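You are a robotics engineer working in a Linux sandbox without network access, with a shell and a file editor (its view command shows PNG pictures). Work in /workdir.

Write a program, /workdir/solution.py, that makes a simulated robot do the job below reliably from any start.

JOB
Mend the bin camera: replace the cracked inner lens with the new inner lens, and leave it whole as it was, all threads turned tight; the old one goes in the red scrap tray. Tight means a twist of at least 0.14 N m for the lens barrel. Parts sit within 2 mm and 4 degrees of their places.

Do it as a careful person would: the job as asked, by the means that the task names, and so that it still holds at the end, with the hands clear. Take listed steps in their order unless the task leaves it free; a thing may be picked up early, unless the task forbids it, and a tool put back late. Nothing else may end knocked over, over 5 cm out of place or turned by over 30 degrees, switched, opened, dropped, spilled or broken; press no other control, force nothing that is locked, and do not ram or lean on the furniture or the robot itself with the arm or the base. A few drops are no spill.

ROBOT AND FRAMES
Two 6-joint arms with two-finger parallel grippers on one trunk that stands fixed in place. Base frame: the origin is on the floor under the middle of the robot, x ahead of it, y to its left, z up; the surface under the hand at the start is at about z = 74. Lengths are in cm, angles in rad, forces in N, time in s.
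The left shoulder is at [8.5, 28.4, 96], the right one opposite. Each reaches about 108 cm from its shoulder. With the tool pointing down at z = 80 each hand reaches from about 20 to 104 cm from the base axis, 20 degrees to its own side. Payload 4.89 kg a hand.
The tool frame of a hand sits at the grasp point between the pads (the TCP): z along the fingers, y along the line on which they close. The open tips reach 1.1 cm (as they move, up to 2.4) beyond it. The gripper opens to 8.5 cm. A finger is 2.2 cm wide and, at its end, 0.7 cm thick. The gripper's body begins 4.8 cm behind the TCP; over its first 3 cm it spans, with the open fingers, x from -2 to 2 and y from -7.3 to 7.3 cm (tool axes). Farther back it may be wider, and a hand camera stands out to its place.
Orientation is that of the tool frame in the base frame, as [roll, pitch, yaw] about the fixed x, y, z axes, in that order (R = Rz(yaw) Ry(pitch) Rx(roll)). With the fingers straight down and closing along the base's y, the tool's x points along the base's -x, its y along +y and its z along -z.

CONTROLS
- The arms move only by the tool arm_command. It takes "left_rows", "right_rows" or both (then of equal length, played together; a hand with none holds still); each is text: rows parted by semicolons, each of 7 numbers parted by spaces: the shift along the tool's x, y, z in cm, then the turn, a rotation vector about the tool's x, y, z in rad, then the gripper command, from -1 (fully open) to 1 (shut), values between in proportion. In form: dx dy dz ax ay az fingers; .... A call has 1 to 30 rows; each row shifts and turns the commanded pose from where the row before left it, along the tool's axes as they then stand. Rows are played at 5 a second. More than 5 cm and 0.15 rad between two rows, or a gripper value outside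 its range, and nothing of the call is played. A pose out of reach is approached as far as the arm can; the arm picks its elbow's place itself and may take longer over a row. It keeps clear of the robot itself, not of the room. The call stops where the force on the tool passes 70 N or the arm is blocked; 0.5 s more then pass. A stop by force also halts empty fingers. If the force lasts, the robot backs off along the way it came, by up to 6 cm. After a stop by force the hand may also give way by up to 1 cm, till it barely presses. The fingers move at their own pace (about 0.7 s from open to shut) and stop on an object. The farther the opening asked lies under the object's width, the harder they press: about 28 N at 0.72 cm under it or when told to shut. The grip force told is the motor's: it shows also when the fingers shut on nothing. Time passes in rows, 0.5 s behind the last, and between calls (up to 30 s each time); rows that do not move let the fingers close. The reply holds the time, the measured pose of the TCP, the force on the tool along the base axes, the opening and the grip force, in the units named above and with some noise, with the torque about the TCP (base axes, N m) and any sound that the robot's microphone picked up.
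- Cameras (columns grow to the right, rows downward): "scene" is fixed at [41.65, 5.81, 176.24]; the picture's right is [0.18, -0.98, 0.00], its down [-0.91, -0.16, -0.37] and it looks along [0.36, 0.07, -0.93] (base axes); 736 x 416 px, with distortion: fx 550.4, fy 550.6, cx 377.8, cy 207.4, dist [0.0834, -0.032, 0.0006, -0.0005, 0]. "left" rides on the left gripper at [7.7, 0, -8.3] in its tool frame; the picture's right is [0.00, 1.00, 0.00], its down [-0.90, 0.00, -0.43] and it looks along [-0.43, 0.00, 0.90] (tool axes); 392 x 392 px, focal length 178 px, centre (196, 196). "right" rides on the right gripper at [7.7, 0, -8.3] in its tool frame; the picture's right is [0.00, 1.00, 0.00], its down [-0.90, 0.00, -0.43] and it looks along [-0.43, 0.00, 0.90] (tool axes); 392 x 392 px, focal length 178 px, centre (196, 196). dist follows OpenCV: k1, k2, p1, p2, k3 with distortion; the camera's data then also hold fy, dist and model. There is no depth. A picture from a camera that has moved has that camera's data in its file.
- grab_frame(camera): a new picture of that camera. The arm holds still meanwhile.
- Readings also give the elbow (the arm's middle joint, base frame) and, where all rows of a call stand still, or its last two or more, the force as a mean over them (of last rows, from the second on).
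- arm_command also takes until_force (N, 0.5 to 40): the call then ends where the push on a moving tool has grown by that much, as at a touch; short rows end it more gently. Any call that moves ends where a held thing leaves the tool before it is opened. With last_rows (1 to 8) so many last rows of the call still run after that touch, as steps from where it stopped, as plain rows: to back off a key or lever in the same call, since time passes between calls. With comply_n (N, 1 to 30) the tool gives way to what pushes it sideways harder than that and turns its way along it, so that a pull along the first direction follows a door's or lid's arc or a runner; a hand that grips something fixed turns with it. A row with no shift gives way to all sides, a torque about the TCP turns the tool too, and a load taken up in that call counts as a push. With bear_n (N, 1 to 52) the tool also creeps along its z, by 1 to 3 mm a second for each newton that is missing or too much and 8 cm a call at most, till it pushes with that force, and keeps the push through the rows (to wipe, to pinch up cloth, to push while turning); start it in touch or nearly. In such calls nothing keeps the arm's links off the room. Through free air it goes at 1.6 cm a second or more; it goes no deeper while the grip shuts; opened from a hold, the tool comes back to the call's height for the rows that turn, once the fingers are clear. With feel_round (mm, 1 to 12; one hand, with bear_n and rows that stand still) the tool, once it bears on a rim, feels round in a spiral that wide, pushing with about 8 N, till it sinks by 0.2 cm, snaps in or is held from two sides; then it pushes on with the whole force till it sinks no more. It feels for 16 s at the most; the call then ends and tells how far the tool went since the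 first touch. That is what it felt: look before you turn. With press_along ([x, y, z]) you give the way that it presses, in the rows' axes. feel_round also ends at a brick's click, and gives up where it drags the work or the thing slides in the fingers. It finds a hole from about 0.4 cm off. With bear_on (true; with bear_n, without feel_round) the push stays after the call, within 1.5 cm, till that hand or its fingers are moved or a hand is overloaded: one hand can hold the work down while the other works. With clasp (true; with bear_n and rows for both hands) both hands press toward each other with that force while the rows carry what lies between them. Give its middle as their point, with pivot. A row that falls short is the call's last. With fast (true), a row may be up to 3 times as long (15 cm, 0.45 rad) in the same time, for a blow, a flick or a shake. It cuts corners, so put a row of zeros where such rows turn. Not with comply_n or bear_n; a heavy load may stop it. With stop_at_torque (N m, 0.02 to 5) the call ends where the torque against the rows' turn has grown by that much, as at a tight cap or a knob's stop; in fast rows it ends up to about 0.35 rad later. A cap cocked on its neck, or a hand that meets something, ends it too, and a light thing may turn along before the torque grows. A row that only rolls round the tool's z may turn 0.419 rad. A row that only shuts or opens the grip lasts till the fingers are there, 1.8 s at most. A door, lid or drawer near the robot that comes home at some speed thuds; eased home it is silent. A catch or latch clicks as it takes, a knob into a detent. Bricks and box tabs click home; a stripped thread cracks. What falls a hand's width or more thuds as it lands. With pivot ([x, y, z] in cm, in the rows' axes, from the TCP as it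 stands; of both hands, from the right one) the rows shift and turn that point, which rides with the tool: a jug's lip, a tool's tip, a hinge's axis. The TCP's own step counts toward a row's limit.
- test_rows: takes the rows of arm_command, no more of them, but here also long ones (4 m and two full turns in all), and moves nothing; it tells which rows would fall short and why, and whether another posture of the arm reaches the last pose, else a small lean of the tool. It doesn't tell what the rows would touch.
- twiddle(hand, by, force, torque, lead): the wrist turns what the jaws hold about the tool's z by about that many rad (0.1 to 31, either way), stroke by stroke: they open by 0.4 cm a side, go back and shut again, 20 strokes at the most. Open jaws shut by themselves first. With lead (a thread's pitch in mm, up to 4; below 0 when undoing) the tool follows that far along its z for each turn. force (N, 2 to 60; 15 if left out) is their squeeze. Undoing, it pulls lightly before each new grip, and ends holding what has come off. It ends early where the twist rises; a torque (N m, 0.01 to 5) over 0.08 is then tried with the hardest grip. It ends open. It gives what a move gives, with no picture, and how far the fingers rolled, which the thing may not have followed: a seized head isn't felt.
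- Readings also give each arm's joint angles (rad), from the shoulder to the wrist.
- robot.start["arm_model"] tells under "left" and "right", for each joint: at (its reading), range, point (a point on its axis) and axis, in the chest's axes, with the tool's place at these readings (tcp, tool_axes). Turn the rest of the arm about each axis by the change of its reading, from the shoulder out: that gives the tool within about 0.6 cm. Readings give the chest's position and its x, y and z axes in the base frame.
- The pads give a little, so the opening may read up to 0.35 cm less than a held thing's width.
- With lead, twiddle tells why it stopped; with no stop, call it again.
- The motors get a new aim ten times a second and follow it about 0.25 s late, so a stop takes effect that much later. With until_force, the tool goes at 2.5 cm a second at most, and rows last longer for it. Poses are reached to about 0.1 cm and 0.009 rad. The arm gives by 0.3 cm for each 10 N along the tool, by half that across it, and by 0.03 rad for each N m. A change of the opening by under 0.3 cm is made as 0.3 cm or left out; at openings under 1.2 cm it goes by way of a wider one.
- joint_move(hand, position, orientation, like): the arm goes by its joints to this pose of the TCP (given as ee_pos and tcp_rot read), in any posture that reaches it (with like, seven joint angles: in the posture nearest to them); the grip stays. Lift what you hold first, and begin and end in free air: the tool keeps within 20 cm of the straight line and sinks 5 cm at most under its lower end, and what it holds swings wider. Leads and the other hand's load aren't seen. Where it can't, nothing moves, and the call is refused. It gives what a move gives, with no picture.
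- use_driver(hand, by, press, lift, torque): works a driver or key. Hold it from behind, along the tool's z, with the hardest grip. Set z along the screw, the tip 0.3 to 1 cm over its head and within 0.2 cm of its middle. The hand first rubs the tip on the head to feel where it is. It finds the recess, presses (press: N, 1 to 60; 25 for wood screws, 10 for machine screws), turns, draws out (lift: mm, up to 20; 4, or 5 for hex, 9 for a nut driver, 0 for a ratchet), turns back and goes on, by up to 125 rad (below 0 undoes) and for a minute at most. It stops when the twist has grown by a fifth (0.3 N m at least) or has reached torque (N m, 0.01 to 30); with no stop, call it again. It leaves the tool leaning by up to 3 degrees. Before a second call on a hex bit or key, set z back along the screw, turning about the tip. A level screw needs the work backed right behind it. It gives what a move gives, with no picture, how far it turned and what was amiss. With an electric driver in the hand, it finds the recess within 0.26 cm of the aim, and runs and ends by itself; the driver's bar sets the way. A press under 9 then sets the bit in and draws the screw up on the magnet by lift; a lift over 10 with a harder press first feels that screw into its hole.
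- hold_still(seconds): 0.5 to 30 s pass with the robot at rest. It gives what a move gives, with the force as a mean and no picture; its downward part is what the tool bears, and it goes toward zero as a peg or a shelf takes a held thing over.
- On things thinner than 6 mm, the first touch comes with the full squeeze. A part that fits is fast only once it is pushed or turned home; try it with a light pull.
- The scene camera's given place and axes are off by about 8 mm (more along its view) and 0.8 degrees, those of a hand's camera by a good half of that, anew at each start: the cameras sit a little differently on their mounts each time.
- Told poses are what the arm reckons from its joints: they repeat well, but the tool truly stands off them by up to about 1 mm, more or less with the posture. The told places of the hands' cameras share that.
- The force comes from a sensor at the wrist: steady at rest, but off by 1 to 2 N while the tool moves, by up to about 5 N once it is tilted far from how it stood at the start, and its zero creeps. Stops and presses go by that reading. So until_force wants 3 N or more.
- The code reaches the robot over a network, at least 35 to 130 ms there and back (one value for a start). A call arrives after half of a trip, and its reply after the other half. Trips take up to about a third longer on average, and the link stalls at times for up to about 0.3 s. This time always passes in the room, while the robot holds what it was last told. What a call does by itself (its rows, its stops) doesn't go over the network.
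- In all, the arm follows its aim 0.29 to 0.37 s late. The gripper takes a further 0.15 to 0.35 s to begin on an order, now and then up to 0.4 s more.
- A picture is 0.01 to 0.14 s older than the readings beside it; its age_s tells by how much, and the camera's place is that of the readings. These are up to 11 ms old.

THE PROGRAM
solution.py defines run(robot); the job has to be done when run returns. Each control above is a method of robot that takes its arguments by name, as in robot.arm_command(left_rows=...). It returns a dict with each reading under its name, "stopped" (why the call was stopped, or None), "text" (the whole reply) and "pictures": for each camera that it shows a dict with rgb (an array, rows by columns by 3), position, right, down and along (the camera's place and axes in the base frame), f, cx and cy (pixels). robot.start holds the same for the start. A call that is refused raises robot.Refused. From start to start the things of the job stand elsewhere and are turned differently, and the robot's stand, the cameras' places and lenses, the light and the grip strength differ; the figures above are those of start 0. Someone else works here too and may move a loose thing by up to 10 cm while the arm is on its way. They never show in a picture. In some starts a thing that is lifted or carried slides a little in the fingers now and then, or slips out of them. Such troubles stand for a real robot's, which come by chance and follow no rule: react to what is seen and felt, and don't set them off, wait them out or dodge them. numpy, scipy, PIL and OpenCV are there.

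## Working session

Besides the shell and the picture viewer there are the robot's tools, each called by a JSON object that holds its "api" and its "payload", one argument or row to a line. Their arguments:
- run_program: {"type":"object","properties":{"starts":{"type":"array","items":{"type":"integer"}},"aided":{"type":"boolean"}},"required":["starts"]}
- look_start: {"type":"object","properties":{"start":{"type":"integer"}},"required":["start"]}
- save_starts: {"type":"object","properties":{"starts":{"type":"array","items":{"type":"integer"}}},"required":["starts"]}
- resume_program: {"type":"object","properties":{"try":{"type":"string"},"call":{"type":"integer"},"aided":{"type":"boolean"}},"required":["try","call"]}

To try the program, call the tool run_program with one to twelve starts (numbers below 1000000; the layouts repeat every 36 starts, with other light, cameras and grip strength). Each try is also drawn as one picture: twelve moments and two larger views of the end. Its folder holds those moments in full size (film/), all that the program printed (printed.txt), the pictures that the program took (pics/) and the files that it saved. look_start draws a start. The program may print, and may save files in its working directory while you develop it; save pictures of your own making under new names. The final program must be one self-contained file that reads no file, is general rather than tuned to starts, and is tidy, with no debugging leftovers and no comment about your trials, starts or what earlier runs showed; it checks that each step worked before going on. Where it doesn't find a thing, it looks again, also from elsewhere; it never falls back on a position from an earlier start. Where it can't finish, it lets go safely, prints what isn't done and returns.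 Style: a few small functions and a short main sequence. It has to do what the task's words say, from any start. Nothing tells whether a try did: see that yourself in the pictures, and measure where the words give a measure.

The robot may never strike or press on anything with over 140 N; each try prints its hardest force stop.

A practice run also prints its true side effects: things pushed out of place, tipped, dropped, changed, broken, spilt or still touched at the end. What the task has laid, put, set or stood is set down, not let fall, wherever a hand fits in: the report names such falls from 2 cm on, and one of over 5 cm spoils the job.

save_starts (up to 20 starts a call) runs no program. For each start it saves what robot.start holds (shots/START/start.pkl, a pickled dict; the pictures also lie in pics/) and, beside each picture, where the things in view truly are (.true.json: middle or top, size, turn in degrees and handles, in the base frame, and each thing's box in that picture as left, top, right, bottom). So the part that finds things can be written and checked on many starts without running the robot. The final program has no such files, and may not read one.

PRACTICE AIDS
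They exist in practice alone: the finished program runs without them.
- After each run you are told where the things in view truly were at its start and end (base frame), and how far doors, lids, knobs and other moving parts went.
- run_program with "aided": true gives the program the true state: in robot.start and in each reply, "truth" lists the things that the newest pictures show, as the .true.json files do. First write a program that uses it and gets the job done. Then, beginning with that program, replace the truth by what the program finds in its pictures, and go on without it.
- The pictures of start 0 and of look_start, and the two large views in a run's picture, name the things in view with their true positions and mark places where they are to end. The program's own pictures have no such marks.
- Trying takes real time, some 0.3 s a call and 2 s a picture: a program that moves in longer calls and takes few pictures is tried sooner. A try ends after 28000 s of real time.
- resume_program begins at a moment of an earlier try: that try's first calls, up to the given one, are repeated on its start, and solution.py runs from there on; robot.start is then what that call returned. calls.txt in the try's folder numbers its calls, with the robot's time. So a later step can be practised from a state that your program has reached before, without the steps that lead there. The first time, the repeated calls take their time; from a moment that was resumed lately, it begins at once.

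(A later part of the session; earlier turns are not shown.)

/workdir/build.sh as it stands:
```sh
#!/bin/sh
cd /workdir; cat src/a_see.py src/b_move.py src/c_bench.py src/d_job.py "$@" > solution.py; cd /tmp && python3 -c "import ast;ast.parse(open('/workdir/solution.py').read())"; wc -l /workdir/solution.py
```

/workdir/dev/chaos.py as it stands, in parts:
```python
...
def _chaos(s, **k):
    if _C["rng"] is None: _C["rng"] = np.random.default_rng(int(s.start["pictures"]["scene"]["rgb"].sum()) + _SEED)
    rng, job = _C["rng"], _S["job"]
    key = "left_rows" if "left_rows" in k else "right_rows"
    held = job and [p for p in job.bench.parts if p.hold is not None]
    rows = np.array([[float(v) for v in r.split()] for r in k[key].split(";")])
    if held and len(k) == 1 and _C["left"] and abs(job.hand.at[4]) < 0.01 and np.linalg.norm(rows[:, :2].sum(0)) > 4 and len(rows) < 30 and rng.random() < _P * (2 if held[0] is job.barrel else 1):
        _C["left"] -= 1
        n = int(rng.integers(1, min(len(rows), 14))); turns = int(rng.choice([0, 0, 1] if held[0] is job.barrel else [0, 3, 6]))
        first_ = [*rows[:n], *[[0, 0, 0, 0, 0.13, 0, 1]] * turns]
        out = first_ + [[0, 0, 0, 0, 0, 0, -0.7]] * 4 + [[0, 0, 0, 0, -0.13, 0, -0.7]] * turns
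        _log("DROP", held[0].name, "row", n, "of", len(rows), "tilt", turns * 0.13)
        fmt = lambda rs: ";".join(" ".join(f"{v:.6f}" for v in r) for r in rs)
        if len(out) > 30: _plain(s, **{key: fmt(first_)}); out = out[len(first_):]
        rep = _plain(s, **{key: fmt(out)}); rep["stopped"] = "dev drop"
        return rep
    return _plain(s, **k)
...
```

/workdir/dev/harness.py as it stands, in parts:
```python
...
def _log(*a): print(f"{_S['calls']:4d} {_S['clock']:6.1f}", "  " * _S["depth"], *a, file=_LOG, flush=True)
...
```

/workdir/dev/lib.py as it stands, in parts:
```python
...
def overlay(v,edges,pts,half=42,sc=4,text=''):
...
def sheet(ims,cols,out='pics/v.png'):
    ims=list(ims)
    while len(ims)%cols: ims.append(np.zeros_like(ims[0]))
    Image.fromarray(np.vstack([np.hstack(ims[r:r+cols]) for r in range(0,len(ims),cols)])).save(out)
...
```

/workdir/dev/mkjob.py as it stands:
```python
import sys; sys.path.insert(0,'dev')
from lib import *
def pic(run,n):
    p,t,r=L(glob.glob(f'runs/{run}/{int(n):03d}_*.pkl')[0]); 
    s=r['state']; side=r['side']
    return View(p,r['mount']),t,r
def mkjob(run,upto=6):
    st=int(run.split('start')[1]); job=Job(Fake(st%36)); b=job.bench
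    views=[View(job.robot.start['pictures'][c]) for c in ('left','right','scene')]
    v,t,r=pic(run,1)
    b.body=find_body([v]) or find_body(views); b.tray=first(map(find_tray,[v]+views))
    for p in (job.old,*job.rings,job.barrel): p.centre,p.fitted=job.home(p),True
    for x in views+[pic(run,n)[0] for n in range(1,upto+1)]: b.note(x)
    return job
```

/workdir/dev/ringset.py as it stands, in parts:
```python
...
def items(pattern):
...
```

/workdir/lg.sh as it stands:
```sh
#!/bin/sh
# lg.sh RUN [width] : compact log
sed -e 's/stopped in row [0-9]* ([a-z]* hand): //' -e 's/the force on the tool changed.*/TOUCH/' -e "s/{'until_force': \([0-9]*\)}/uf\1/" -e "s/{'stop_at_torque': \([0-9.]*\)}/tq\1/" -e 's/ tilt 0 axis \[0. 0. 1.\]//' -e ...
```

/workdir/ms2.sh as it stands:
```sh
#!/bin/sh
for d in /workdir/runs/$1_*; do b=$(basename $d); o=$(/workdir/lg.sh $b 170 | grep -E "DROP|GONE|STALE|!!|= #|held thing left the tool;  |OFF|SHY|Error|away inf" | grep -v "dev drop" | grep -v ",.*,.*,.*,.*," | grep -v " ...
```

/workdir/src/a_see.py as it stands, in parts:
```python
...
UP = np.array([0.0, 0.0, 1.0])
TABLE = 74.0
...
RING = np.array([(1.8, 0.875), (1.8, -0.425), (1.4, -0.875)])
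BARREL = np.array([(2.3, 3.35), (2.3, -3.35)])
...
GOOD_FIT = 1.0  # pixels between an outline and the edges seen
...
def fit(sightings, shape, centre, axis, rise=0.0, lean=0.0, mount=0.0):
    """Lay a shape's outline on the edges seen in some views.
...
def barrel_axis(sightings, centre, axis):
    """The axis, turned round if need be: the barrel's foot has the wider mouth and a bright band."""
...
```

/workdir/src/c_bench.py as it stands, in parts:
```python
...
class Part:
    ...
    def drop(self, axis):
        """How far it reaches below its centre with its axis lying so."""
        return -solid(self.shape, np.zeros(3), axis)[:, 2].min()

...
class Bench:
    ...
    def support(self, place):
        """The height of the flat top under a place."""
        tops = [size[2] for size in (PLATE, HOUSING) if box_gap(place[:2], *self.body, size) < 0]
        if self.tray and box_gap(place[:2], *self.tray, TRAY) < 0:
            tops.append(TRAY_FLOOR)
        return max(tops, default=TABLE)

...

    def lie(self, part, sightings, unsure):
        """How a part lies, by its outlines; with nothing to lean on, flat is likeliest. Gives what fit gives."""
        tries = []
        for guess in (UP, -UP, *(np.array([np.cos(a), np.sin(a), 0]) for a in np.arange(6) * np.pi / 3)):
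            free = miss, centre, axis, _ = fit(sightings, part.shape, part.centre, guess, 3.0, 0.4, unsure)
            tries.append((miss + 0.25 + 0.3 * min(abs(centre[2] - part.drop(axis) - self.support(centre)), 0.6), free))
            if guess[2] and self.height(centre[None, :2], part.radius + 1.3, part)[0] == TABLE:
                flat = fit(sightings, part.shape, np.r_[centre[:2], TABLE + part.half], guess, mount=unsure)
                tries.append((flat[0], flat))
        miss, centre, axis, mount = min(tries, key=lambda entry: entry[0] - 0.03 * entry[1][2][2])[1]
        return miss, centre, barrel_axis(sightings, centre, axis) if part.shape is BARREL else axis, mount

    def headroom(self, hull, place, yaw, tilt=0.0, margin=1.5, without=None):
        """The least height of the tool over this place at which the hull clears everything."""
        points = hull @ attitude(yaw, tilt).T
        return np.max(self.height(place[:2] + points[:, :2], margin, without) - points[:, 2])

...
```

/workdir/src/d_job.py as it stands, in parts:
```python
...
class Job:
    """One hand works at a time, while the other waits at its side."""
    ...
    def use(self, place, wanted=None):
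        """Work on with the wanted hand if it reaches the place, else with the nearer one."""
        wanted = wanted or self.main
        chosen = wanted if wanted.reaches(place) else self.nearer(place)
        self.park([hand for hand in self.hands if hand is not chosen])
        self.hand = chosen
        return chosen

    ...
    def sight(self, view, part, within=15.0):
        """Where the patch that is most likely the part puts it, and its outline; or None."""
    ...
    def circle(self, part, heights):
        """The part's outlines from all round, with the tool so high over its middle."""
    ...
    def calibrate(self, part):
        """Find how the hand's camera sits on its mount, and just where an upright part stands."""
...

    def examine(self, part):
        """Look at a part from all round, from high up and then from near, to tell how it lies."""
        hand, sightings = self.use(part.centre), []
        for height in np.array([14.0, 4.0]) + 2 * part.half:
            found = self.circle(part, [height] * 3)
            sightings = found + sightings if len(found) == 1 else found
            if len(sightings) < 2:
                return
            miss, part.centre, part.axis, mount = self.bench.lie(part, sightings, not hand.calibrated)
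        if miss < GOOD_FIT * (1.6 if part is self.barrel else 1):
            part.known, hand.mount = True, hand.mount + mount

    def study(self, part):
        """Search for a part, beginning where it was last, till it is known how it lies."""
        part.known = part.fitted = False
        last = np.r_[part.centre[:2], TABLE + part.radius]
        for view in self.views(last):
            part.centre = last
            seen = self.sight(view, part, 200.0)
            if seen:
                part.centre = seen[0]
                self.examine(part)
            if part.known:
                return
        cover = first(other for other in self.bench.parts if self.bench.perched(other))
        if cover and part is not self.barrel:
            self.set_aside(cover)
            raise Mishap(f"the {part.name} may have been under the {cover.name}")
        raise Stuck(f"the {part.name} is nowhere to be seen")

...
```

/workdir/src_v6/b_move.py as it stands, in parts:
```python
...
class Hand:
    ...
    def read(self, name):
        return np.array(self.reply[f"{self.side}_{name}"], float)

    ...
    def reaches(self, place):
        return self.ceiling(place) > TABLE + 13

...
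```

```bash
cd /workdir && ./ms2.sh 041 30 | grep -A26 -E "1158|1165" | head -70; echo; ./lg.sh 041_start1168 175 | grep -v "> . tq" | awk '/scrap /{f=1} f' | head -120
```

```text
== 041_start1158
  59 126.8 DROP lens barrel row 10 of 22 tilt 0.13
  83 179.1 = #14 miss 0.37  true [67.4 9.8 76.3] tilt 90 axis [-0.98 -0.22 0. ] 
 300 562.2 = #74 miss 0.33  true [67.4 9.8 76.3] tilt 90 axis [-0.98 -0.22 -0.01] 
 334 640.8 = #81 miss 0.43  true [62.5 8.2 77.4] 
 344 657.3 DROP lens barrel row 7 of 23 tilt 0.0
 369 707.9 = #91 miss 0.43  true [67.9 8.7 77.4] 
== 041_start1162
  59 131.8 DROP lens barrel row 2 of 22 tilt 0.0
  66 144.4 see#8 lens barrel away inf miss 2.53  true [51.6 11.7 76.3] tilt 90 axis [0. 0. 1.] UNKNOWN
 101 232.7 = #19 miss 0.31  true [51.6 11.7 76.3] tilt 90 axis [1. 0.1 0.01] 
 292 563.2 DROP light filter row 6 of 8 tilt 0.0
 316 614.7 = #77 miss 0.13  true [63.4 14.4 74.9] tilt 180 axis [0. 0. -1.] 
 341 675.8 = #86 miss 0.19  true [63.4 14.4 74.9] tilt 180 axis [0. 0. -1.] 
 376 756.6 = #93 miss 0.55  true [62. 35.9 75.8] tilt 90 axis [-0.53 -0.72 -0.44] 
 409 833.7 = #100 miss 0.11  true [62.1 36.7 74.9] 
 447 907.4 = #112 miss 0.29  true [51.6 11.7 76.3] tilt 90 axis [1. 0.1 0. ] 
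 482 989.3 = #119 miss 0.55  true [59.1 16.2 77.4] 
 492 1005.7 DROP lens barrel row 12 of 22 tilt 0.0
 517 1059.3 = #129 miss 0.52  true [68.8 15.6 77.4] 
== 041_start1163
  87 181.0 DROP light filter row 12 of 16 tilt 0.39
 115 244.4 = #22 miss 0.06  true [78.7 -5.7 74.9] 
 132 274.9 DROP outer lens row 7 of 10 tilt 0.39
 156 329.3 = #34 miss 0.08  true [72.6 18.4 74.9] tilt 180 axis [0. 0. -1.] 
 247 513.9 DROP new lens row 7 of 8 tilt 0.39
 248 516.6 !! Mishap the left arm fell short of a pose
--
== 041_start1165
  60 131.8 DROP lens barrel row 4 of 22 tilt 0.0
  67 144.2 see#8 lens barrel away inf miss 2.55  true [50.9 5.1 76.3] tilt 90 axis [0. 0. 1.] UNKNOWN
  89 195.5 = #16 miss 0.27  true [50.9 5.1 76.3] tilt 90 axis [1. 0.07 0. ] 
 117 249.4 DROP light filter row 7 of 8 tilt 0.78
 141 304.8 = #32 miss 0.21  true [56. 2.9 74.9] tilt 180 axis [-0.04 0.01 -1. ] 
 229 468.2 DROP new lens row 8 of 13 tilt 0.0
 230 470.4 > l  [69.0, 17.19, 83.01] SLIP  
 253 518.5 = #63 miss 0.10  true [65.6 27.2 74.9] tilt 180 axis [0. 0. -1.] 
 272 566.8 = #70 miss 0.17  true [65.6 27.2 74.9] tilt 180 axis [0. 0. -1.] 
 307 648.3 = #77 miss 0.27  true [59.7 30.1 75.8] tilt 90 axis [-0.55 -0.83 -0.02] 
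 340 724.2 = #84 miss 0.16  true [60.5 30.7 74.9] 
 371 770.1 > l  [69.03, 1.87, 85.78] SLIP  
 397 821.5 = #99 miss 0.15  true [60.1 1.4 74.9] tilt 0 axis [0. -0.02 1. ] 
 425 886.3 = #108 miss 0.15  true [60.1 1.4 74.9] tilt 0 axis [0.01 -0.01 1. ] 
 459 962.3 = #115 miss 0.22  true [57. -16.1 74.9] 
 515 1061.6 = #132 miss 0.22  true [56. 2.9 74.9] tilt 180 axis [-0.07 -0.01 -1. ] 
 535 1107.7 = #139 miss 0.53  true [50.2 4.5 76.3] tilt 90 axis [1. -0.05 0.02] 
 569 1183.2 = #146 miss 0.44  true [56.1 -16.9 77.4] 
 607 1260.8 = #157 miss 0.13  true [56. 2.9 74.9] tilt 180 axis [0. 0. -1.] 
 642 1341.8 = #164 miss 0.47  true [56.9 -16. 75.8] tilt 90 axis [-0.94 -0.35 -0.01] 
 675 1418.3 = #171 miss 0.11  true [57.7 -15.8 74.9] 
== 041_start1166
  59 129.0 DROP lens barrel row 12 of 22 tilt 0.13
  83 181.4 = #14 miss 0.44  true [68.8 6.2 76.3] tilt 90 axis [-0.89 -0.46 -0.01] 
 128 261.4 DROP outer lens row 1 of 13 tilt 0.39
 129 263.2 !! Mishap the left arm fell short of a pose

 161 323.6 scrap l
 161 323.6 approach l cracked lens right
 162 324.9 grasp [87.51 4.97 82.25] yaw-b 0.00 tilt 0.00
 165 329.5 see#33 cracked lens away 0.05 miss 0.19 err [-0.03 -0.05 0. ] true [87.5 5. 80.2]
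 167 333.3 > l uf5 [87.43, 4.97, 82.25] F [-0.1, -0.2, 0.3] Mz 0.01 w 6.4 
 168 333.3 see#34 cracked lens away 0.04 miss 0.11 err [0.01 -0.04 0. ] true [87.5 5. 80.2]
 169 334.5 close_on l cracked lens
 171 336.5 see#35 cracked lens away 0.02 miss 0.20 err [0.02 -0.02 0. ] true [87.5 5. 80.2]
 171 336.5 put_down l cracked lens [67. 0.] 0.0
 173 339.8 > l  [77.74, 2.59, 85.36] F [-0.5, -0.1, -0.1] Mz -0.01 w 0.0 the held thing left the tool;  
 173 339.8 !! Mishap the held thing left the tool; the commanded pose is now the measured one
 173 339.8 free_hand l
 177 345.7 take_stock l
 177 345.7 study l cracked lens
 198 392.0 = #42 miss 0.30 err [-0.02 -0.1 0.25] true [80.2 3.5 74.9] tilt 180 axis [-0.26 0.14 -0.96] 
 198 392.0 scrap l
 198 392.0 approach l cracked lens right
 198 392.0 study l cracked lens
 219 442.7 = #49 miss 0.29 err [0.01 -0.05 -0. ] true [80.2 3.5 74.9] tilt 180 axis [-0.03 0.12 -0.99] 
 219 442.7 set_aside l lens barrel
 219 442.7 approach l lens barrel left
 220 445.6 grasp [75.9 4.95 79.4 ] yaw-b 0.00 tilt 0.00
 222 450.2 see#50 lens barrel away 0.26 miss 0.31 err [0.05 -0.06 -0.05] true [75.6 5.1 77.4]
 224 454.7 > l uf5 [75.67, 5.03, 79.42] F [-0.3, 0.2, 0.1] Mz -0.02 w 7.44 
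 225 454.7 see#51 lens barrel away 0.02 miss 0.21 err [0.06 -0.05 -0.05] true [75.6 5.1 77.4]
 226 456.0 close_on l lens barrel
 228 458.0 see#52 lens barrel away 0.06 miss 0.18 err [-0.03 0.01 -0.05] true [75.7 5.1 77.4]
 228 458.0 put_down l lens barrel [72. 3.]
 231 468.0 > l uf3 [72.03, 2.93, 79.44] F [-0.9, -0.2, 0.3] Mz -0.01 w 4.52 TOUCH
 233 469.6 see#53 lens barrel away 0.05 miss 0.14 err [0.07 -0.06 -0.05] true [72. 3. 77.4]
 234 471.3 study l cracked lens
 256 519.7 = #60 miss 0.05 err [-0. -0.06 -0.06] true [80.2 3.5 74.9] tilt 180 axis [-0.04 0.01 -1. ] 
 259 532.1 grasp [80.2 3.44 76.89] yaw-b 2.60 tilt 0.00
 263 550.8 > r uf5 [80.21, 3.47, 76.85] F [-0.1, 0.3, 0.2] Mz 0.01 w 6.4 
 264 551.9 close_on r cracked lens
 265 553.9 put_down r cracked lens [71. -22.] 0.0
 269 564.4 > r uf3 [71.02, -22.04, 76.89] F [0.1, -0.2, 0.8] Mz 0.01 w 3.6 the force on the tool change 
 271 567.5 approach r cracked lens right
 271 567.5 study r cracked lens
 290 613.4 = #67 miss 0.07 err [0.02 -0. -0.03] true [71. -22. 74.9] tilt 180 axis [0. 0. 1.] 
 291 616.7 grasp [71.02 -22. 76.92] yaw-b 0.00 tilt 0.00
 294 622.5 see#68 cracked lens away 0.01 miss 0.05 err [0.03 -0. -0.03] true [71. -22. 74.9] tilt 180 axis [0. 0. 1.]
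 296 626.4 > r uf5 [71.08, -22.02, 76.91] F [0.3, -0.2, 0.1] Mz 0.02 w 6.44 
 297 626.4 see#69 cracked lens away 0.01 miss 0.06 err [0.03 0.01 -0.03] true [71. -22. 74.9] tilt 180 axis [0. 0. 1.]
 298 627.6 close_on r cracked lens
 300 629.4 see#70 cracked lens away 0.03 miss 0.14 err [0.04 0.08 -0.03] true [71. -22.1 74.9] tilt 180 axis [0. 0. 1.]
 301 629.4 SPOKES [1, 1, 2]
 301 629.4 !! Mishap the lens that was taken up is not the cracked one
 301 629.4 free_hand r
 302 630.9 put_down r new lens [80. -13.] 0.0
 306 640.6 > r uf3 [80.02, -12.96, 76.92] F [1.0, -0.1, 0.1] Mz 0.01 w 3.56 the force on the tool change 
 310 645.9 take_stock r
 310 645.9 study r new lens
 329 689.5 = #78 miss 0.08 err [-4.48 -36.53 -0.03] true [84.5 23.5 74.9] 
 329 689.5 scrap r
 329 689.5 approach r cracked lens right
 332 701.4 grasp [84.3 23.65 76.92] yaw-b -0.20 tilt 0.00
 335 715.0 see#79 cracked lens away 0.23 miss 0.08 err [4.45 36.57 -0.03] true [80. -13.1 74.9] tilt 180 axis [0. 0. 1.]
 337 718.8 > l uf5 [84.45, 23.52, 76.89] F [-0.4, -0.8, -0.1] Mz 0.0 w 6.44 
 338 718.8 see#80 cracked lens away 0.04 miss 0.14 err [4.48 36.6 -0.03] true [80. -13.1 74.9] tilt 180 axis [0. 0. 1.]
 339 720.1 close_on l cracked lens
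 341 721.9 see#81 cracked lens away 0.10 miss 0.19 err [4.51 36.7 -0.03] true [80. -13.1 74.9] tilt 180 axis [0. 0. 1.]
 341 721.9 put_down l cracked lens [71. -14.] 0.0
 342 723.6 DROP cracked lens row 4 of 17 tilt 0.78
 343 726.0 > l  [81.94, 16.46, 80.63] F [-1.2, -1.3, 0.5] Mz -0.1 w 3.56 ['left hand out of reach, approached as far as the arm can: row 8 (row 8: joint 3 at its end (1 is at 
 343 726.0 !! Mishap the left arm fell short of a pose
 343 726.0 free_hand l
 344 727.1 put_down l cracked lens [78. 8.] 0.47
 348 736.9 > l uf3 [78.96, 8.37, 77.3] F [-0.3, -0.7, 1.1] Mz -0.02 w 3.56 TOUCH
 353 744.1 take_stock l
 353 744.1 study l cracked lens
 373 790.3 = #88 miss 0.14 err [-1.75 21.14 -0.03] true [80. -13.1 74.9] tilt 180 axis [0. 0. 1.] 
 373 790.3 scrap l
 373 790.3 approach l cracked lens right
 376 802.3 grasp [78.25 8.04 76.92] yaw-b 2.80 tilt 0.00
 379 817.2 see#89 cracked lens away 0.23 miss 0.43 err [-1.98 21.17 -0.03] true [80. -13.1 74.9] tilt 180 axis [0. 0. 1.]
 381 821.1 > r uf5 [78.08, 8.06, 76.91] F [0.5, -0.5, -0.2] Mz 0.02 w 6.44 
 382 821.1 see#90 cracked lens away 0.13 miss 0.93 err [-2.09 21.09 -0.03] true [80. -13.1 74.9] tilt 180 axis [0. 0. 1.]
 383 822.4 close_on r cracked lens
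 385 824.3 see#91 cracked lens away inf miss 1.09 err [-2.09 21.09 -0.03] true [80. -13.1 74.9] tilt 180 axis [0. 0. 1.] UNKNOWN
 386 826.2 !! Mishap the fingers did not close on the cracked lens alone
 386 826.2 free_hand r
 388 828.7 take_stock r
 388 828.7 study r cracked lens
 411 888.0 = #98 miss 0.10 err [-1.77 21.17 -0.03] true [80. -13.1 74.9] tilt 180 axis [0. 0. 1.] 
 411 888.0 scrap l
 411 888.0 approach l cracked lens right
 414 899.9 grasp [78.23 8.07 76.92] yaw-b 2.80 tilt 0.00
 417 914.7 see#99 cracked lens away 0.24 miss 0.44 err [-2.01 21.19 -0.03] true [80. -13.1 74.9] tilt 180 axis [0. 0. 1.]
 419 918.5 > r uf5 [78.0, 8.06, 76.91] F [0.3, -0.2, 0.1] Mz 0.01 w 6.4 
 420 918.5 see#100 cracked lens away 0.07 miss 0.87 err [-2.05 21.14 -0.03] true [80. -13.1 74.9] tilt 180 axis [0. 0. 1.]
 421 919.8 close_on r cracked lens
 423 921.6 see#101 cracked lens away 0.05 miss 0.89 err [-2.07 21.18 -0.03] true [80. -13.1 74.9] tilt 180 axis [0. 0. 1.]
 424 921.6 SPOKES [2, 2, 2]
 424 921.6 !! Mishap the lens that was taken up is not the cracked one
 424 921.6 free_hand r
 425 923.0 put_down r new lens [71. -14.] 0.0
 426 924.8 DROP new lens row 12 of 16 tilt 0.0
 427 929.3 !! Mishap dev drop
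 427 929.3 free_hand r
 431 936.0 take_stock r
 431 936.0 study r new lens
 452 991.8 = #109 miss 0.16 err [-0.01 -0.02 -0. ] true [72.7 -8.4 74.9] tilt 0 axis [-0.01 -0.03 1. ] 
 452 991.8 scrap l
 452 991.8 approach l cracked lens right
 455 1004.3 grasp [80.02 -13.03 76.92] yaw-b -0.60 tilt 0.00
 458 1018.3 see#110 cracked lens away 0.01 miss 0.04 err [0.03 0.07 -0.03] true [80. -13.1 74.9] tilt 180 axis [0. 0. 1.]
 460 1022.1 > r uf5 [80.06, -13.04, 76.97] F [0.3, -0.7, -0.3] Mz 0.02 w 6.48 
 461 1022.1 see#111 cracked lens away 0.04 miss 0.06 err [0.06 0.09 -0.03] true [80. -13.1 74.9] tilt 180 axis [0. 0. 1.]
 462 1023.4 close_on r cracked lens
 464 1025.1 see#112 cracked lens away 0.01 miss 0.14 err [0.07 -0.01 -0.03] true [80. -13. 74.9] tilt 180 axis [0. 0. 1.]
 465 1025.1 SPOKES [1, 1, 2]
 465 1025.1 !! Mishap the lens that was taken up is not the cracked one
 465 1025.1 free_hand r
 466 1026.5 put_down r new lens [76. 9.] 0.0
 470 1039.3 > r uf3 [76.0, 8.94, 76.87] F [0.1, -0.6, 0.7] Mz 0.02 w 3.56 the force on the tool change 
 474 1045.3 take_stock r
 474 1045.3 study r new lens
 498 1107.8 = #120 miss 0.10 (unseen) 
 498 1107.8 scrap l
```

View /workdir/runs/041_start1168/film.png

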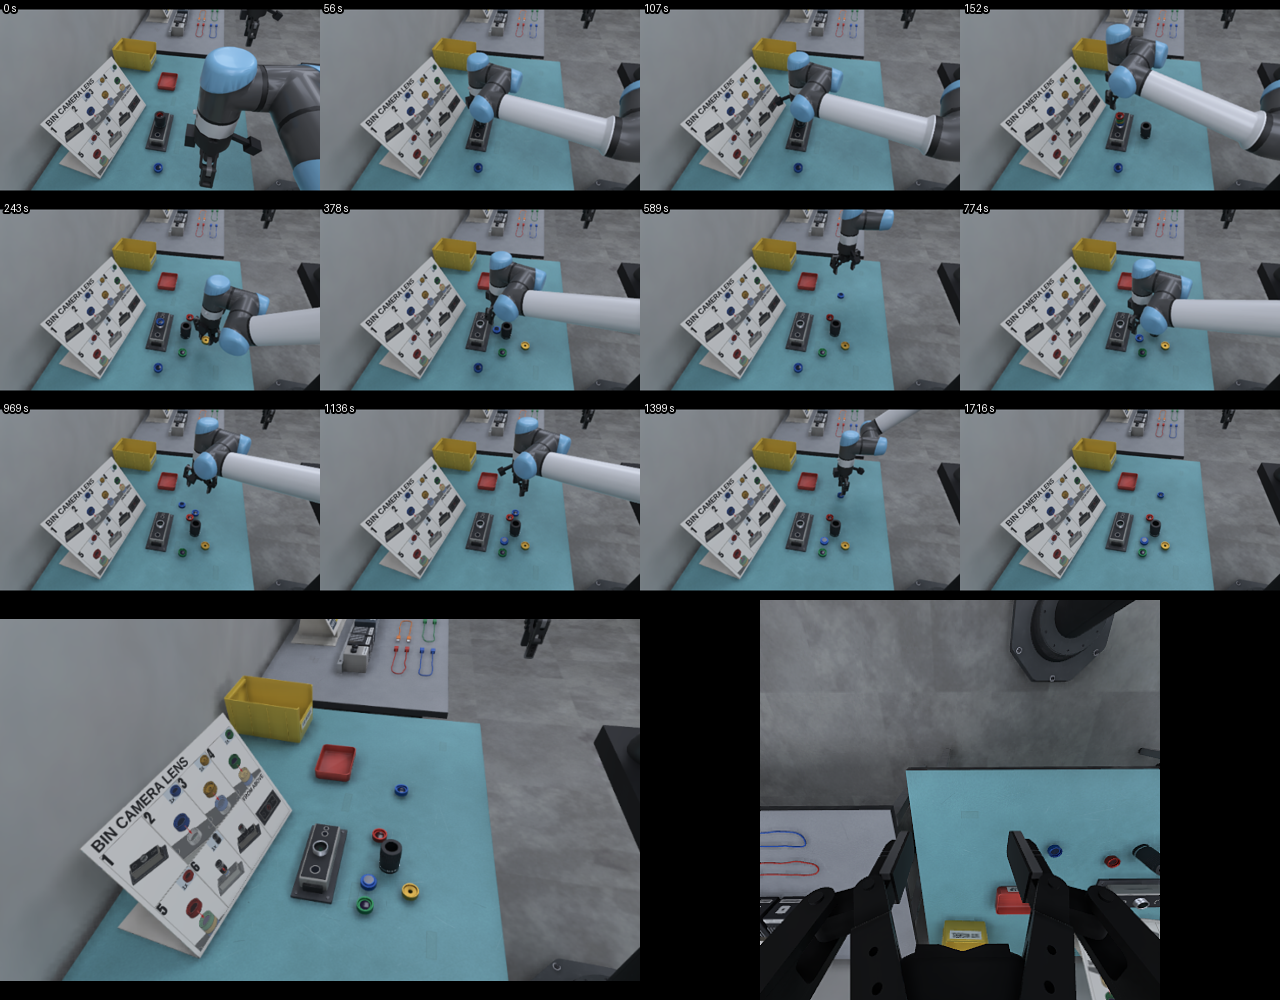

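View /workdir/runs/041_start1165/film.png

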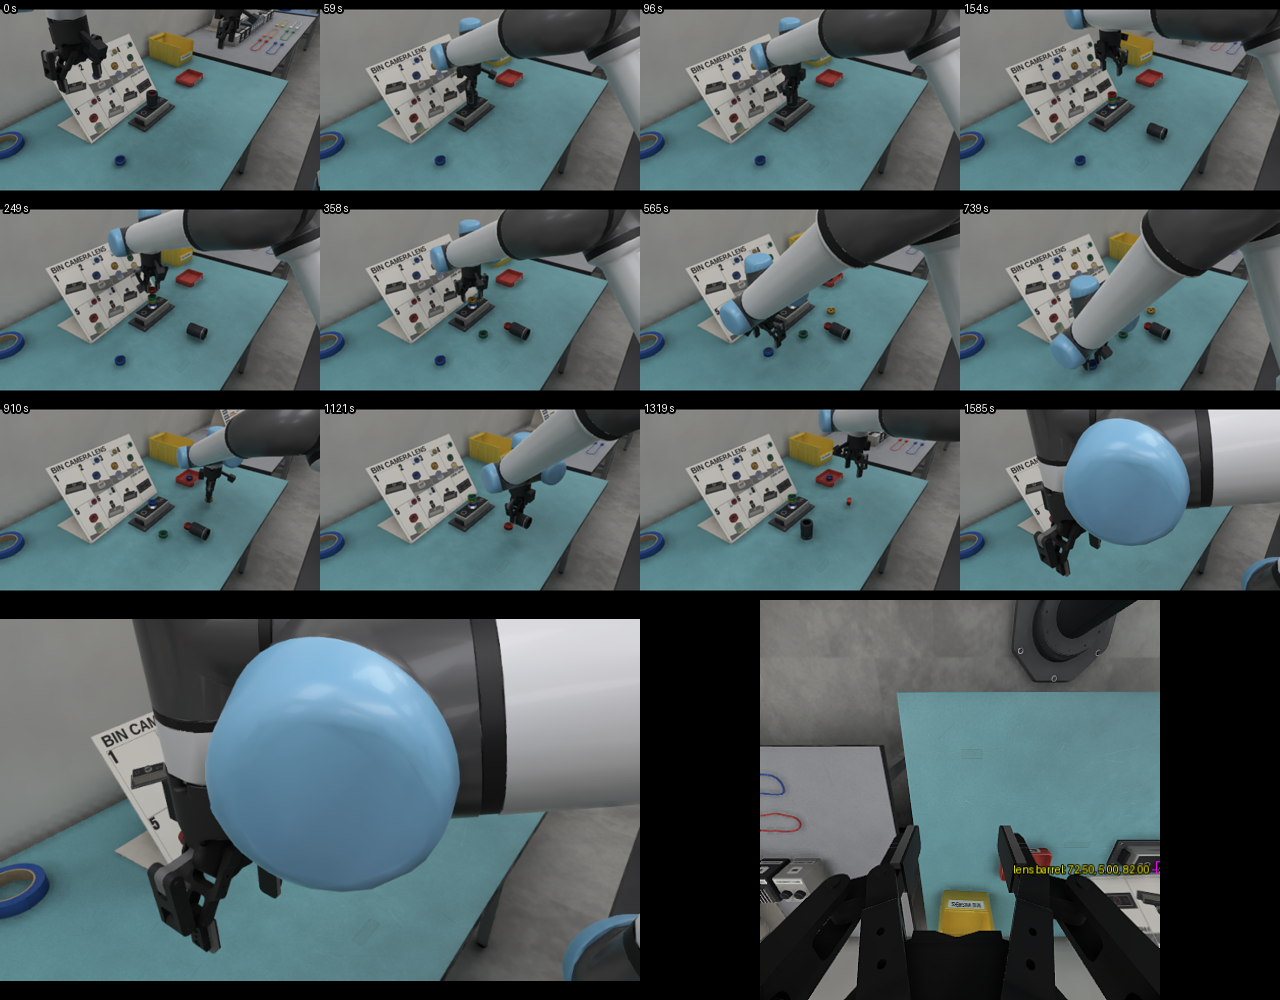

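```bash
cd /workdir && cat > /tmp/t.py <<'E'
import sys; sys.path.insert(0,'dev')
from mkjob import *
run='041_start1168'
job=mkjob(run,35); b=job.old; b.known=b.fitted=False
job.new.centre=np.array([84.5,23.5,74.9])
ims=[]
for grp,c in (((58,59,60),(80.2,3.5)),((65,66,67),(71,-22)),((76,77,78),(84.5,23.5)),((86,87,88),(78.25,8.04))):
    S=[]; job.new.centre=np.array([0,0,74.9])
    for n in grp:
        v,t,r=pic(run,n); b.centre=np.r_[c,74.9]; b.axis=UP
        s=job.sight(v,b)
        print(n, {k:(x['centre'],x['tilt']) for k,x in t.items() if 'inner' in k})
        if s: S.append(s[1]); ims.append(overlay(v,s[1][1][:1]*0+s[1][1].mean(0),None,half=28,sc=6,text=str(n)))
    for g in (UP,-UP): print(g, fit(S,RING,np.r_[c,74.875],g)[0], fit(S,RING,np.r_[c,74.875],g,mount=1)[0], fit(S,RING,np.r_[c,74.875],g,3,.4)[:3])
sheet(ims,3)
E
python3 /tmp/t.py
```

```text
58 {'inner lens': ([84.5, 23.5, 74.9], 0), 'cracked inner lens': ([80.2, 3.5, 74.9], 180)}
59 {'inner lens': ([84.5, 23.5, 74.9], 0), 'cracked inner lens': ([80.2, 3.5, 74.9], 180)}
60 {'inner lens': ([84.5, 23.5, 74.9], 0), 'cracked inner lens': ([80.2, 3.5, 74.9], 180)}
[0. 0. 1.] 0.7838363284404471 0.07482739757156116 (np.float64(0.08196784173867123), array([80.19,  3.47, 74.42]), array([ 0.04, -0.02,  1.  ]))
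[-0. -0. -1.] 0.10830109253205317 0.07308125068946142 (np.float64(0.08197655405487976), array([80.21,  3.46, 74.87]), array([-0.04,  0.02, -1.  ]))
65 {'inner lens': ([84.5, 23.5, 74.9], 0), 'cracked inner lens': ([71.0, -22.0, 74.9], 180)}
66 {'inner lens': ([84.5, 23.5, 74.9], 0), 'cracked inner lens': ([71.0, -22.0, 74.9], 180)}
67 {'inner lens': ([84.5, 23.5, 74.9], 0), 'cracked inner lens': ([71.0, -22.0, 74.9], 180)}
[0. 0. 1.] 0.424489595973909 0.04162214476889326 (np.float64(0.29521799247961417), array([ 71.  , -22.08,  74.79]), array([-0.01,  0.  ,  1.  ]))
[-0. -0. -1.] 1.0599624888171106 0.039619605412278706 (np.float64(0.2952277504063376), array([ 71.  , -22.07,  75.24]), array([ 0.01, -0.  , -1.  ]))
76 {'inner lens': ([84.5, 23.5, 74.9], 0), 'cracked inner lens': ([80.0, -13.1, 74.9], 180)}
77 {'inner lens': ([84.5, 23.5, 74.9], 0), 'cracked inner lens': ([80.0, -13.1, 74.9], 180)}
78 {'inner lens': ([84.5, 23.5, 74.9], 0), 'cracked inner lens': ([80.0, -13.1, 74.9], 180)}Traceback (most recent call last):
  File "/tmp/t.py", line 14, in <module>
    for g in (UP,-UP): print(g, fit(S,RING,np.r_[c,74.875],g)[0], fit(S,RING,np.r_[c,74.875],g,mount=1)[0], fit(S,RING,np.r_[c,74.875],g,3,.4)[:3])
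                                ~~~^^^^^^^^^^^^^^^^^^^^^^^^^^
  File "<string>", line 207, in fit
    return func(*args, **kwargs)
    vector_fun = VectorFunction(
        fun_wrapped,
    ...<6 lines>...
        workers=workers
    )
    self._update_fun()
    ~~~~~~~~~~~~~~~~^^
    self.f = self.fun_wrapped(xp_copy(self.x))
             ~~~~~~~~~~~~~~~~^^^^^^^^^^^^^^^^^
    return np.atleast_1d(self.fun(x))
                         ~~~~~~~~^^^
    return self.f(x, *self.args, **self.kwargs)
           ~~~~~~^^^^^^^^^^^^^^^^^^^^^^^^^^^^^^
  File "<string>", line 207, in <lambda>
  File "<string>", line 205, in misses
ValueError: need at least one array to concatenate
```

View /workdir/pics/v.png

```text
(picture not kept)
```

```bash
cd /workdir && python3 - <<'E'
p='src/d_job.py'; s=open(p).read()
a=s.index('    def examine(self, part):'); b=s.index('    def study(self, part):')
new='''    def gauge(self):
        """Calibrate a hand that has not been, on the tallest upright part that it reaches."""
        parts = [part for part in self.bench.parts if part.upright and self.hand.reaches(part.centre)]
        if parts and not self.hand.calibrated:
            self.calibrate(max(parts, key=lambda part: part.top))

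    def examine(self, part):
        """Look at a part from all round, from high up and then from near, to tell how it lies."""
        self.use(part.centre)
        self.gauge()
        sightings = []
        for height in np.array([14.0, 4.0]) + 2 * part.half:
            found = self.circle(part, [height] * 3)
            sightings = found + sightings if len(found) == 1 else found
            if len(sightings) < 2:
                return
            miss, part.centre, part.axis = self.bench.lie(part, sightings)
        part.known = miss < GOOD_FIT * (1.6 if part is self.barrel else 1)

'''
s=s[:a]+new+s[b:]
open(p,'w').write(s)
p='src/c_bench.py'; s=open(p).read()
a=s.index('    def lie(self'); b=s.index('    def headroom(')
new='''    def lie(self, part, sightings):
        """The miss, centre and axis of a part, by its outlines; with nothing to lean on, flat is likeliest."""
        tries = []
        for guess in (UP, -UP, *(np.array([np.cos(a), np.sin(a), 0]) for a in np.arange(6) * np.pi / 3)):
            free = miss, centre, axis, _ = fit(sightings, part.shape, part.centre, guess, 3.0, 0.4)
            tries.append((miss + 0.25 + 0.3 * min(abs(centre[2] - part.drop(axis) - self.support(centre)), 0.6), free))
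            if guess[2] and self.height(centre[None, :2], part.radius + 1.3, part)[0] == TABLE:
                flat = fit(sightings, part.shape, np.r_[centre[:2], TABLE + part.half], guess)
                tries.append((flat[0], flat))
        miss, centre, axis, _ = min(tries, key=lambda entry: entry[0] - 0.03 * entry[1][2][2])[1]
        return miss, centre, barrel_axis(sightings, centre, axis) if part.shape is BARREL else axis

'''
s=s[:a]+new+s[b:]
open(p,'w').write(s)
E
grep -n "calibrate" src/*.py
```

```text
src/b_move.py:43:    def calibrated(self):
src/d_job.py:146:    def calibrate(self, part):
src/d_job.py:160:        if parts and not self.hand.calibrated:
src/d_job.py:161:            self.calibrate(max(parts, key=lambda part: part.top))
src/d_job.py:210:        self.calibrate(self.barrel)
src/d_job.py:282:            if part.upright and not hand.calibrated:
src/d_job.py:283:                self.calibrate(part)
src/d_job.py:425:            self.calibrate(self.rings[-1])
src/d_job.py:562:                if trouble and self.main.calibrated:
```

```bash
cd /workdir && cat > dev/other.py <<'E'
# ======== dev: have the second hand do the first examining ========
_ex = Job.examine
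def _ex2(self, part):
    main = self.main; other = [h for h in self.hands if h is not main][0]
    if not other.calibrated and other.reaches(part.centre): self.main = other; _log("OTHER hand examines")
    try: return _ex(self, part)
    finally: self.main = main
Job.examine = _ex2
E
sed -i 's/^_P, _SEED, _BUDGET = .*/_P, _SEED, _BUDGET = 0.22, 3, 1000/; s/rng.random() < _P \* (2 if held\[0\] is job.barrel else 1)/rng.random() < _P * (_B if held[0] is job.barrel else 1)/' dev/chaos.py; echo "_B = 0.3" >> dev/chaos.py; ./build.sh dev/harness.py dev/chaos.py dev/other.py
```

```text
1303 /workdir/solution.py
```

{"api": "run_program", "payload": {
  "starts": [1168,1169,1170,1171,1172,1173,1174,1175,1176,1177],
  "aided": true
}}

```text
start 1168: the program ran to its end; ended at 844 s after 422 calls; force stops 0; side effects: none; picture: runs/042_start1168/film.png
truly, at the start (base frame, cm): inner lens middle [84.5, 23.5, 74.9], turned 180.0 degrees; light filter middle [87.5, 5.0, 84.1], turned -90.0 degrees; lens barrel middle [87.5, 5.0, 82.0], turned -90.0 degrees; red scrap tray top [90.5, -30.0, 74.4], turned 90.0 degrees
truly, at the end (base frame, cm): light filter middle [87.5, 5.0, 84.1], turned -91.0 degrees; lens barrel middle [87.5, 5.0, 82.0], turned 126.0 degrees; cracked inner lens middle [90.7, -29.9, 75.3], turned -144.0 degrees; red scrap tray top [90.5, -30.0, 74.4], turned 90.0 degrees
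The new lens is fitted, the barrel is tight and the cracked lens is in the tray.

start 1169: the program ran to its end; ended at 1577 s after 733 calls; force stops 0; side effects: none; picture: runs/042_start1169/film.png
truly, at the start (base frame, cm): inner lens middle [74.8, 26.1, 74.9], turned 151.0 degrees; light filter middle [72.5, 10.0, 84.1], turned -90.0 degrees; lens barrel middle [72.5, 10.0, 82.0], turned -90.0 degrees; red scrap tray top [75.5, -25.0, 74.4], turned 90.0 degrees; scrap tray middle [75.5, -25.0, 75.5], turned -90.0 degrees
truly, at the end (base frame, cm): light filter middle [72.5, 10.0, 84.1], turned -101.0 degrees; lens barrel middle [72.5, 10.0, 82.0], turned 129.0 degrees; cracked inner lens middle [75.6, -25.0, 75.3], turned -114.0 degrees; red scrap tray top [75.5, -25.0, 74.4], turned 90.0 degrees
The new lens is fitted, the barrel is tight and the cracked lens is in the tray.

start 1170: the program ran to its end; ended at 1514 s after 704 calls; force stops 0; side effects: none; picture: runs/042_start1170/film.png
truly, at the start (base frame, cm): inner lens middle [88.7, 8.2, 74.9], turned -46.0 degrees; light filter middle [77.5, -5.0, 84.1], turned -90.0 degrees; lens barrel middle [77.5, -5.0, 82.0], turned -90.0 degrees; red scrap tray top [80.5, -40.0, 74.4], turned 90.0 degrees; scrap tray middle [80.5, -40.0, 75.5], turned -90.0 degrees
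truly, at the end (base frame, cm): inner lens middle [77.4, -5.0, 80.2], turned -101.0 degrees; iris ring middle [77.4, -5.0, 81.5], turned 81.0 degrees; outer lens middle [77.5, -5.0, 82.8], turned -59.0 degrees; light filter middle [77.5, -5.0, 84.1], turned 79.0 degrees; lens barrel middle [77.5, -5.0, 82.0], turned 51.0 degrees; cracked inner lens middle [80.7, -40.0, 75.3], turned -110.0 degrees; red scrap tray top [80.5, -40.0, 74.4], turned 90.0 degrees
The new lens is fitted, the barrel is tight and the cracked lens is in the tray.

start 1171: the program ran to its end; ended at 1102 s after 505 calls; force stops 0; side effects: none; picture: runs/042_start1171/film.png
truly, at the start (base frame, cm): inner lens middle [83.8, 7.3, 74.9], turned -68.0 degrees; light filter middle [77.5, 5.0, 84.1], turned -90.0 degrees; lens barrel middle [77.5, 5.0, 82.0], turned -90.0 degrees; red scrap tray top [80.5, -30.0, 74.4], turned 90.0 degrees; scrap tray middle [80.5, -30.0, 75.5], turned -90.0 degrees; leaflet middle [102.1, 15.4, 87.3], turned -104.0 degrees
truly, at the end (base frame, cm): light filter middle [77.5, 5.1, 84.1], turned -34.0 degrees; lens barrel middle [77.5, 5.0, 82.0], turned 123.0 degrees; cracked inner lens middle [80.5, -30.0, 75.3], turned -114.0 degrees; red scrap tray top [80.5, -30.0, 74.4], turned 90.0 degrees
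The new lens is fitted, the barrel is tight and the cracked lens is in the tray.

start 1172: the program ran to its end; ended at 722 s after 371 calls; force stops 0; side effects: none; picture: runs/042_start1172/film.png
truly, at the start (base frame, cm): inner lens middle [59.6, 6.5, 74.9], turned 149.0 degrees; light filter middle [72.5, 10.0, 84.1], turned -90.0 degrees; lens barrel middle [72.5, 10.0, 82.0], turned -90.0 degrees; red scrap tray top [75.5, -25.0, 74.4], turned 90.0 degrees; scrap tray middle [75.5, -25.0, 75.5], turned -90.0 degrees
truly, at the end (base frame, cm): light filter middle [72.5, 10.0, 84.1], turned -66.0 degrees; lens barrel middle [72.5, 10.0, 82.0], turned 127.0 degrees; cracked inner lens middle [75.6, -25.0, 75.3], turned -114.0 degrees; red scrap tray top [75.5, -25.0, 74.4], turned 90.0 degrees
The new lens is fitted, the barrel is tight and the cracked lens is in the tray.

start 1173: the program ran to its end; ended at 1648 s after 759 calls; force stops 0; side effects: none; picture: runs/042_start1173/film.png
truly, at the start (base frame, cm): inner lens middle [58.7, 14.7, 74.9], turned -156.0 degrees; light filter middle [72.5, 5.0, 84.1], turned -90.0 degrees; lens barrel middle [72.5, 5.0, 82.0], turned -90.0 degrees; red scrap tray top [75.5, -30.0, 74.4], turned 90.0 degrees; scrap tray middle [75.5, -30.0, 75.5], turned -90.0 degrees
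truly, at the end (base frame, cm): light filter middle [72.5, 5.0, 84.1], turned -153.0 degrees; lens barrel middle [72.5, 5.0, 82.0], turned -34.0 degrees; cracked inner lens middle [75.6, -30.0, 75.3], turned 14.0 degrees; red scrap tray top [75.5, -30.0, 74.4], turned 90.0 degrees
The new lens is fitted, the barrel is tight and the cracked lens is in the tray.

start 1174: the program ran to its end; ended at 391 s after 160 calls; force stops 0; side effects: cm barrel on the floor; picture: runs/042_start1174/film.png
truly, at the start (base frame, cm): inner lens middle [71.8, 14.5, 74.9], turned 76.0 degrees; light filter middle [82.5, 5.0, 84.1], turned -90.0 degrees; lens barrel middle [82.5, 5.0, 82.0], turned -90.0 degrees; red scrap tray top [85.5, -30.0, 74.4], turned 90.0 degrees; scrap tray middle [85.5, -30.0, 75.5], turned -90.0 degrees
truly, at the end (base frame, cm): inner lens middle [71.8, 14.5, 74.9], turned 76.0 degrees; iris ring middle [82.5, 5.0, 81.5], turned -90.0 degrees; outer lens middle [82.5, 5.0, 82.8], turned -90.0 degrees; light filter middle [82.5, 5.0, 84.1], turned -90.0 degrees; lens barrel middle [38.9, -6.1, 2.3], turned 61.0 degrees; cracked inner lens middle [82.5, 5.0, 80.2], turned -90.0 degrees; red scrap tray top [85.5, -30.0, 74.4], turned 90.0 degrees
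Stopped: the lens barrel is nowhere to be seen. Not done: taking off the barrel; taking off the rings; scrapping the cracked lens; fitting the new lens, the rings and the barrel.

start 1175: the program ran to its end; ended at 1006 s after 501 calls; force stops 0; side effects: none; picture: runs/042_start1175/film.png
truly, at the start (base frame, cm): inner lens middle [79.1, 15.8, 74.9], turned -89.0 degrees; light filter middle [72.5, 0.0, 84.1], turned -90.0 degrees; lens barrel middle [72.5, 0.0, 82.0], turned -90.0 degrees; red scrap tray top [75.5, -35.0, 74.4], turned 90.0 degrees; scrap tray middle [75.5, -35.0, 75.5], turned -90.0 degrees
truly, at the end (base frame, cm): inner lens middle [72.5, 0.1, 80.2], turned -161.0 degrees; outer lens middle [72.5, 0.0, 82.8], turned 82.0 degrees; light filter middle [72.5, 0.1, 84.1], turned -44.0 degrees; lens barrel middle [72.5, 0.0, 82.0], turned 127.0 degrees; cracked inner lens middle [75.5, -35.0, 75.3], turned -110.0 degrees; red scrap tray top [75.4, -35.0, 74.4], turned 90.0 degrees; scrap tray middle [75.4, -35.0, 75.5], turned -90.0 degrees
The new lens is fitted, the barrel is tight and the cracked lens is in the tray.

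start 1176: the program ran to its end; ended at 604 s after 320 calls; force stops 0; side effects: none; picture: runs/042_start1176/film.png
truly, at the start (base frame, cm): inner lens middle [82.4, 11.8, 74.9], turned -158.0 degrees; light filter middle [87.5, -5.0, 84.1], turned -90.0 degrees; lens barrel middle [87.5, -5.0, 82.0], turned -90.0 degrees; red scrap tray top [90.5, -40.0, 74.4], turned 90.0 degrees
truly, at the end (base frame, cm): inner lens middle [87.5, -5.0, 80.2], turned -130.0 degrees; light filter middle [87.5, -5.0, 84.1], turned -44.0 degrees; lens barrel middle [87.5, -5.0, 82.0], turned 119.0 degrees; cracked inner lens middle [90.6, -40.0, 75.3], turned -113.0 degrees; red scrap tray top [90.5, -40.0, 74.4], turned 90.0 degrees
The new lens is fitted, the barrel is tight and the cracked lens is in the tray.

start 1177: the program ran to its end; ended at 1010 s after 495 calls; force stops 0; side effects: none; picture: runs/042_start1177/film.png
truly, at the start (base frame, cm): inner lens middle [76.0, 23.2, 74.9], turned 19.0 degrees; light filter middle [77.5, 0.0, 84.1], turned -90.0 degrees; lens barrel middle [77.5, 0.0, 82.0], turned -90.0 degrees; red scrap tray top [80.5, -35.0, 74.4], turned 90.0 degrees
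truly, at the end (base frame, cm): inner lens middle [77.5, 0.0, 80.2], turned -2.0 degrees; outer lens middle [77.5, 0.0, 82.8], turned 71.0 degrees; light filter middle [77.5, 0.0, 84.1], turned 78.0 degrees; lens barrel middle [77.5, 0.0, 82.0], turned 127.0 degrees; cracked inner lens middle [80.6, -35.0, 75.3], turned -115.0 degrees; red scrap tray top [80.5, -35.0, 74.4], turned 90.0 degrees
The new lens is fitted, the barrel is tight and the cracked lens is in the tray.
```

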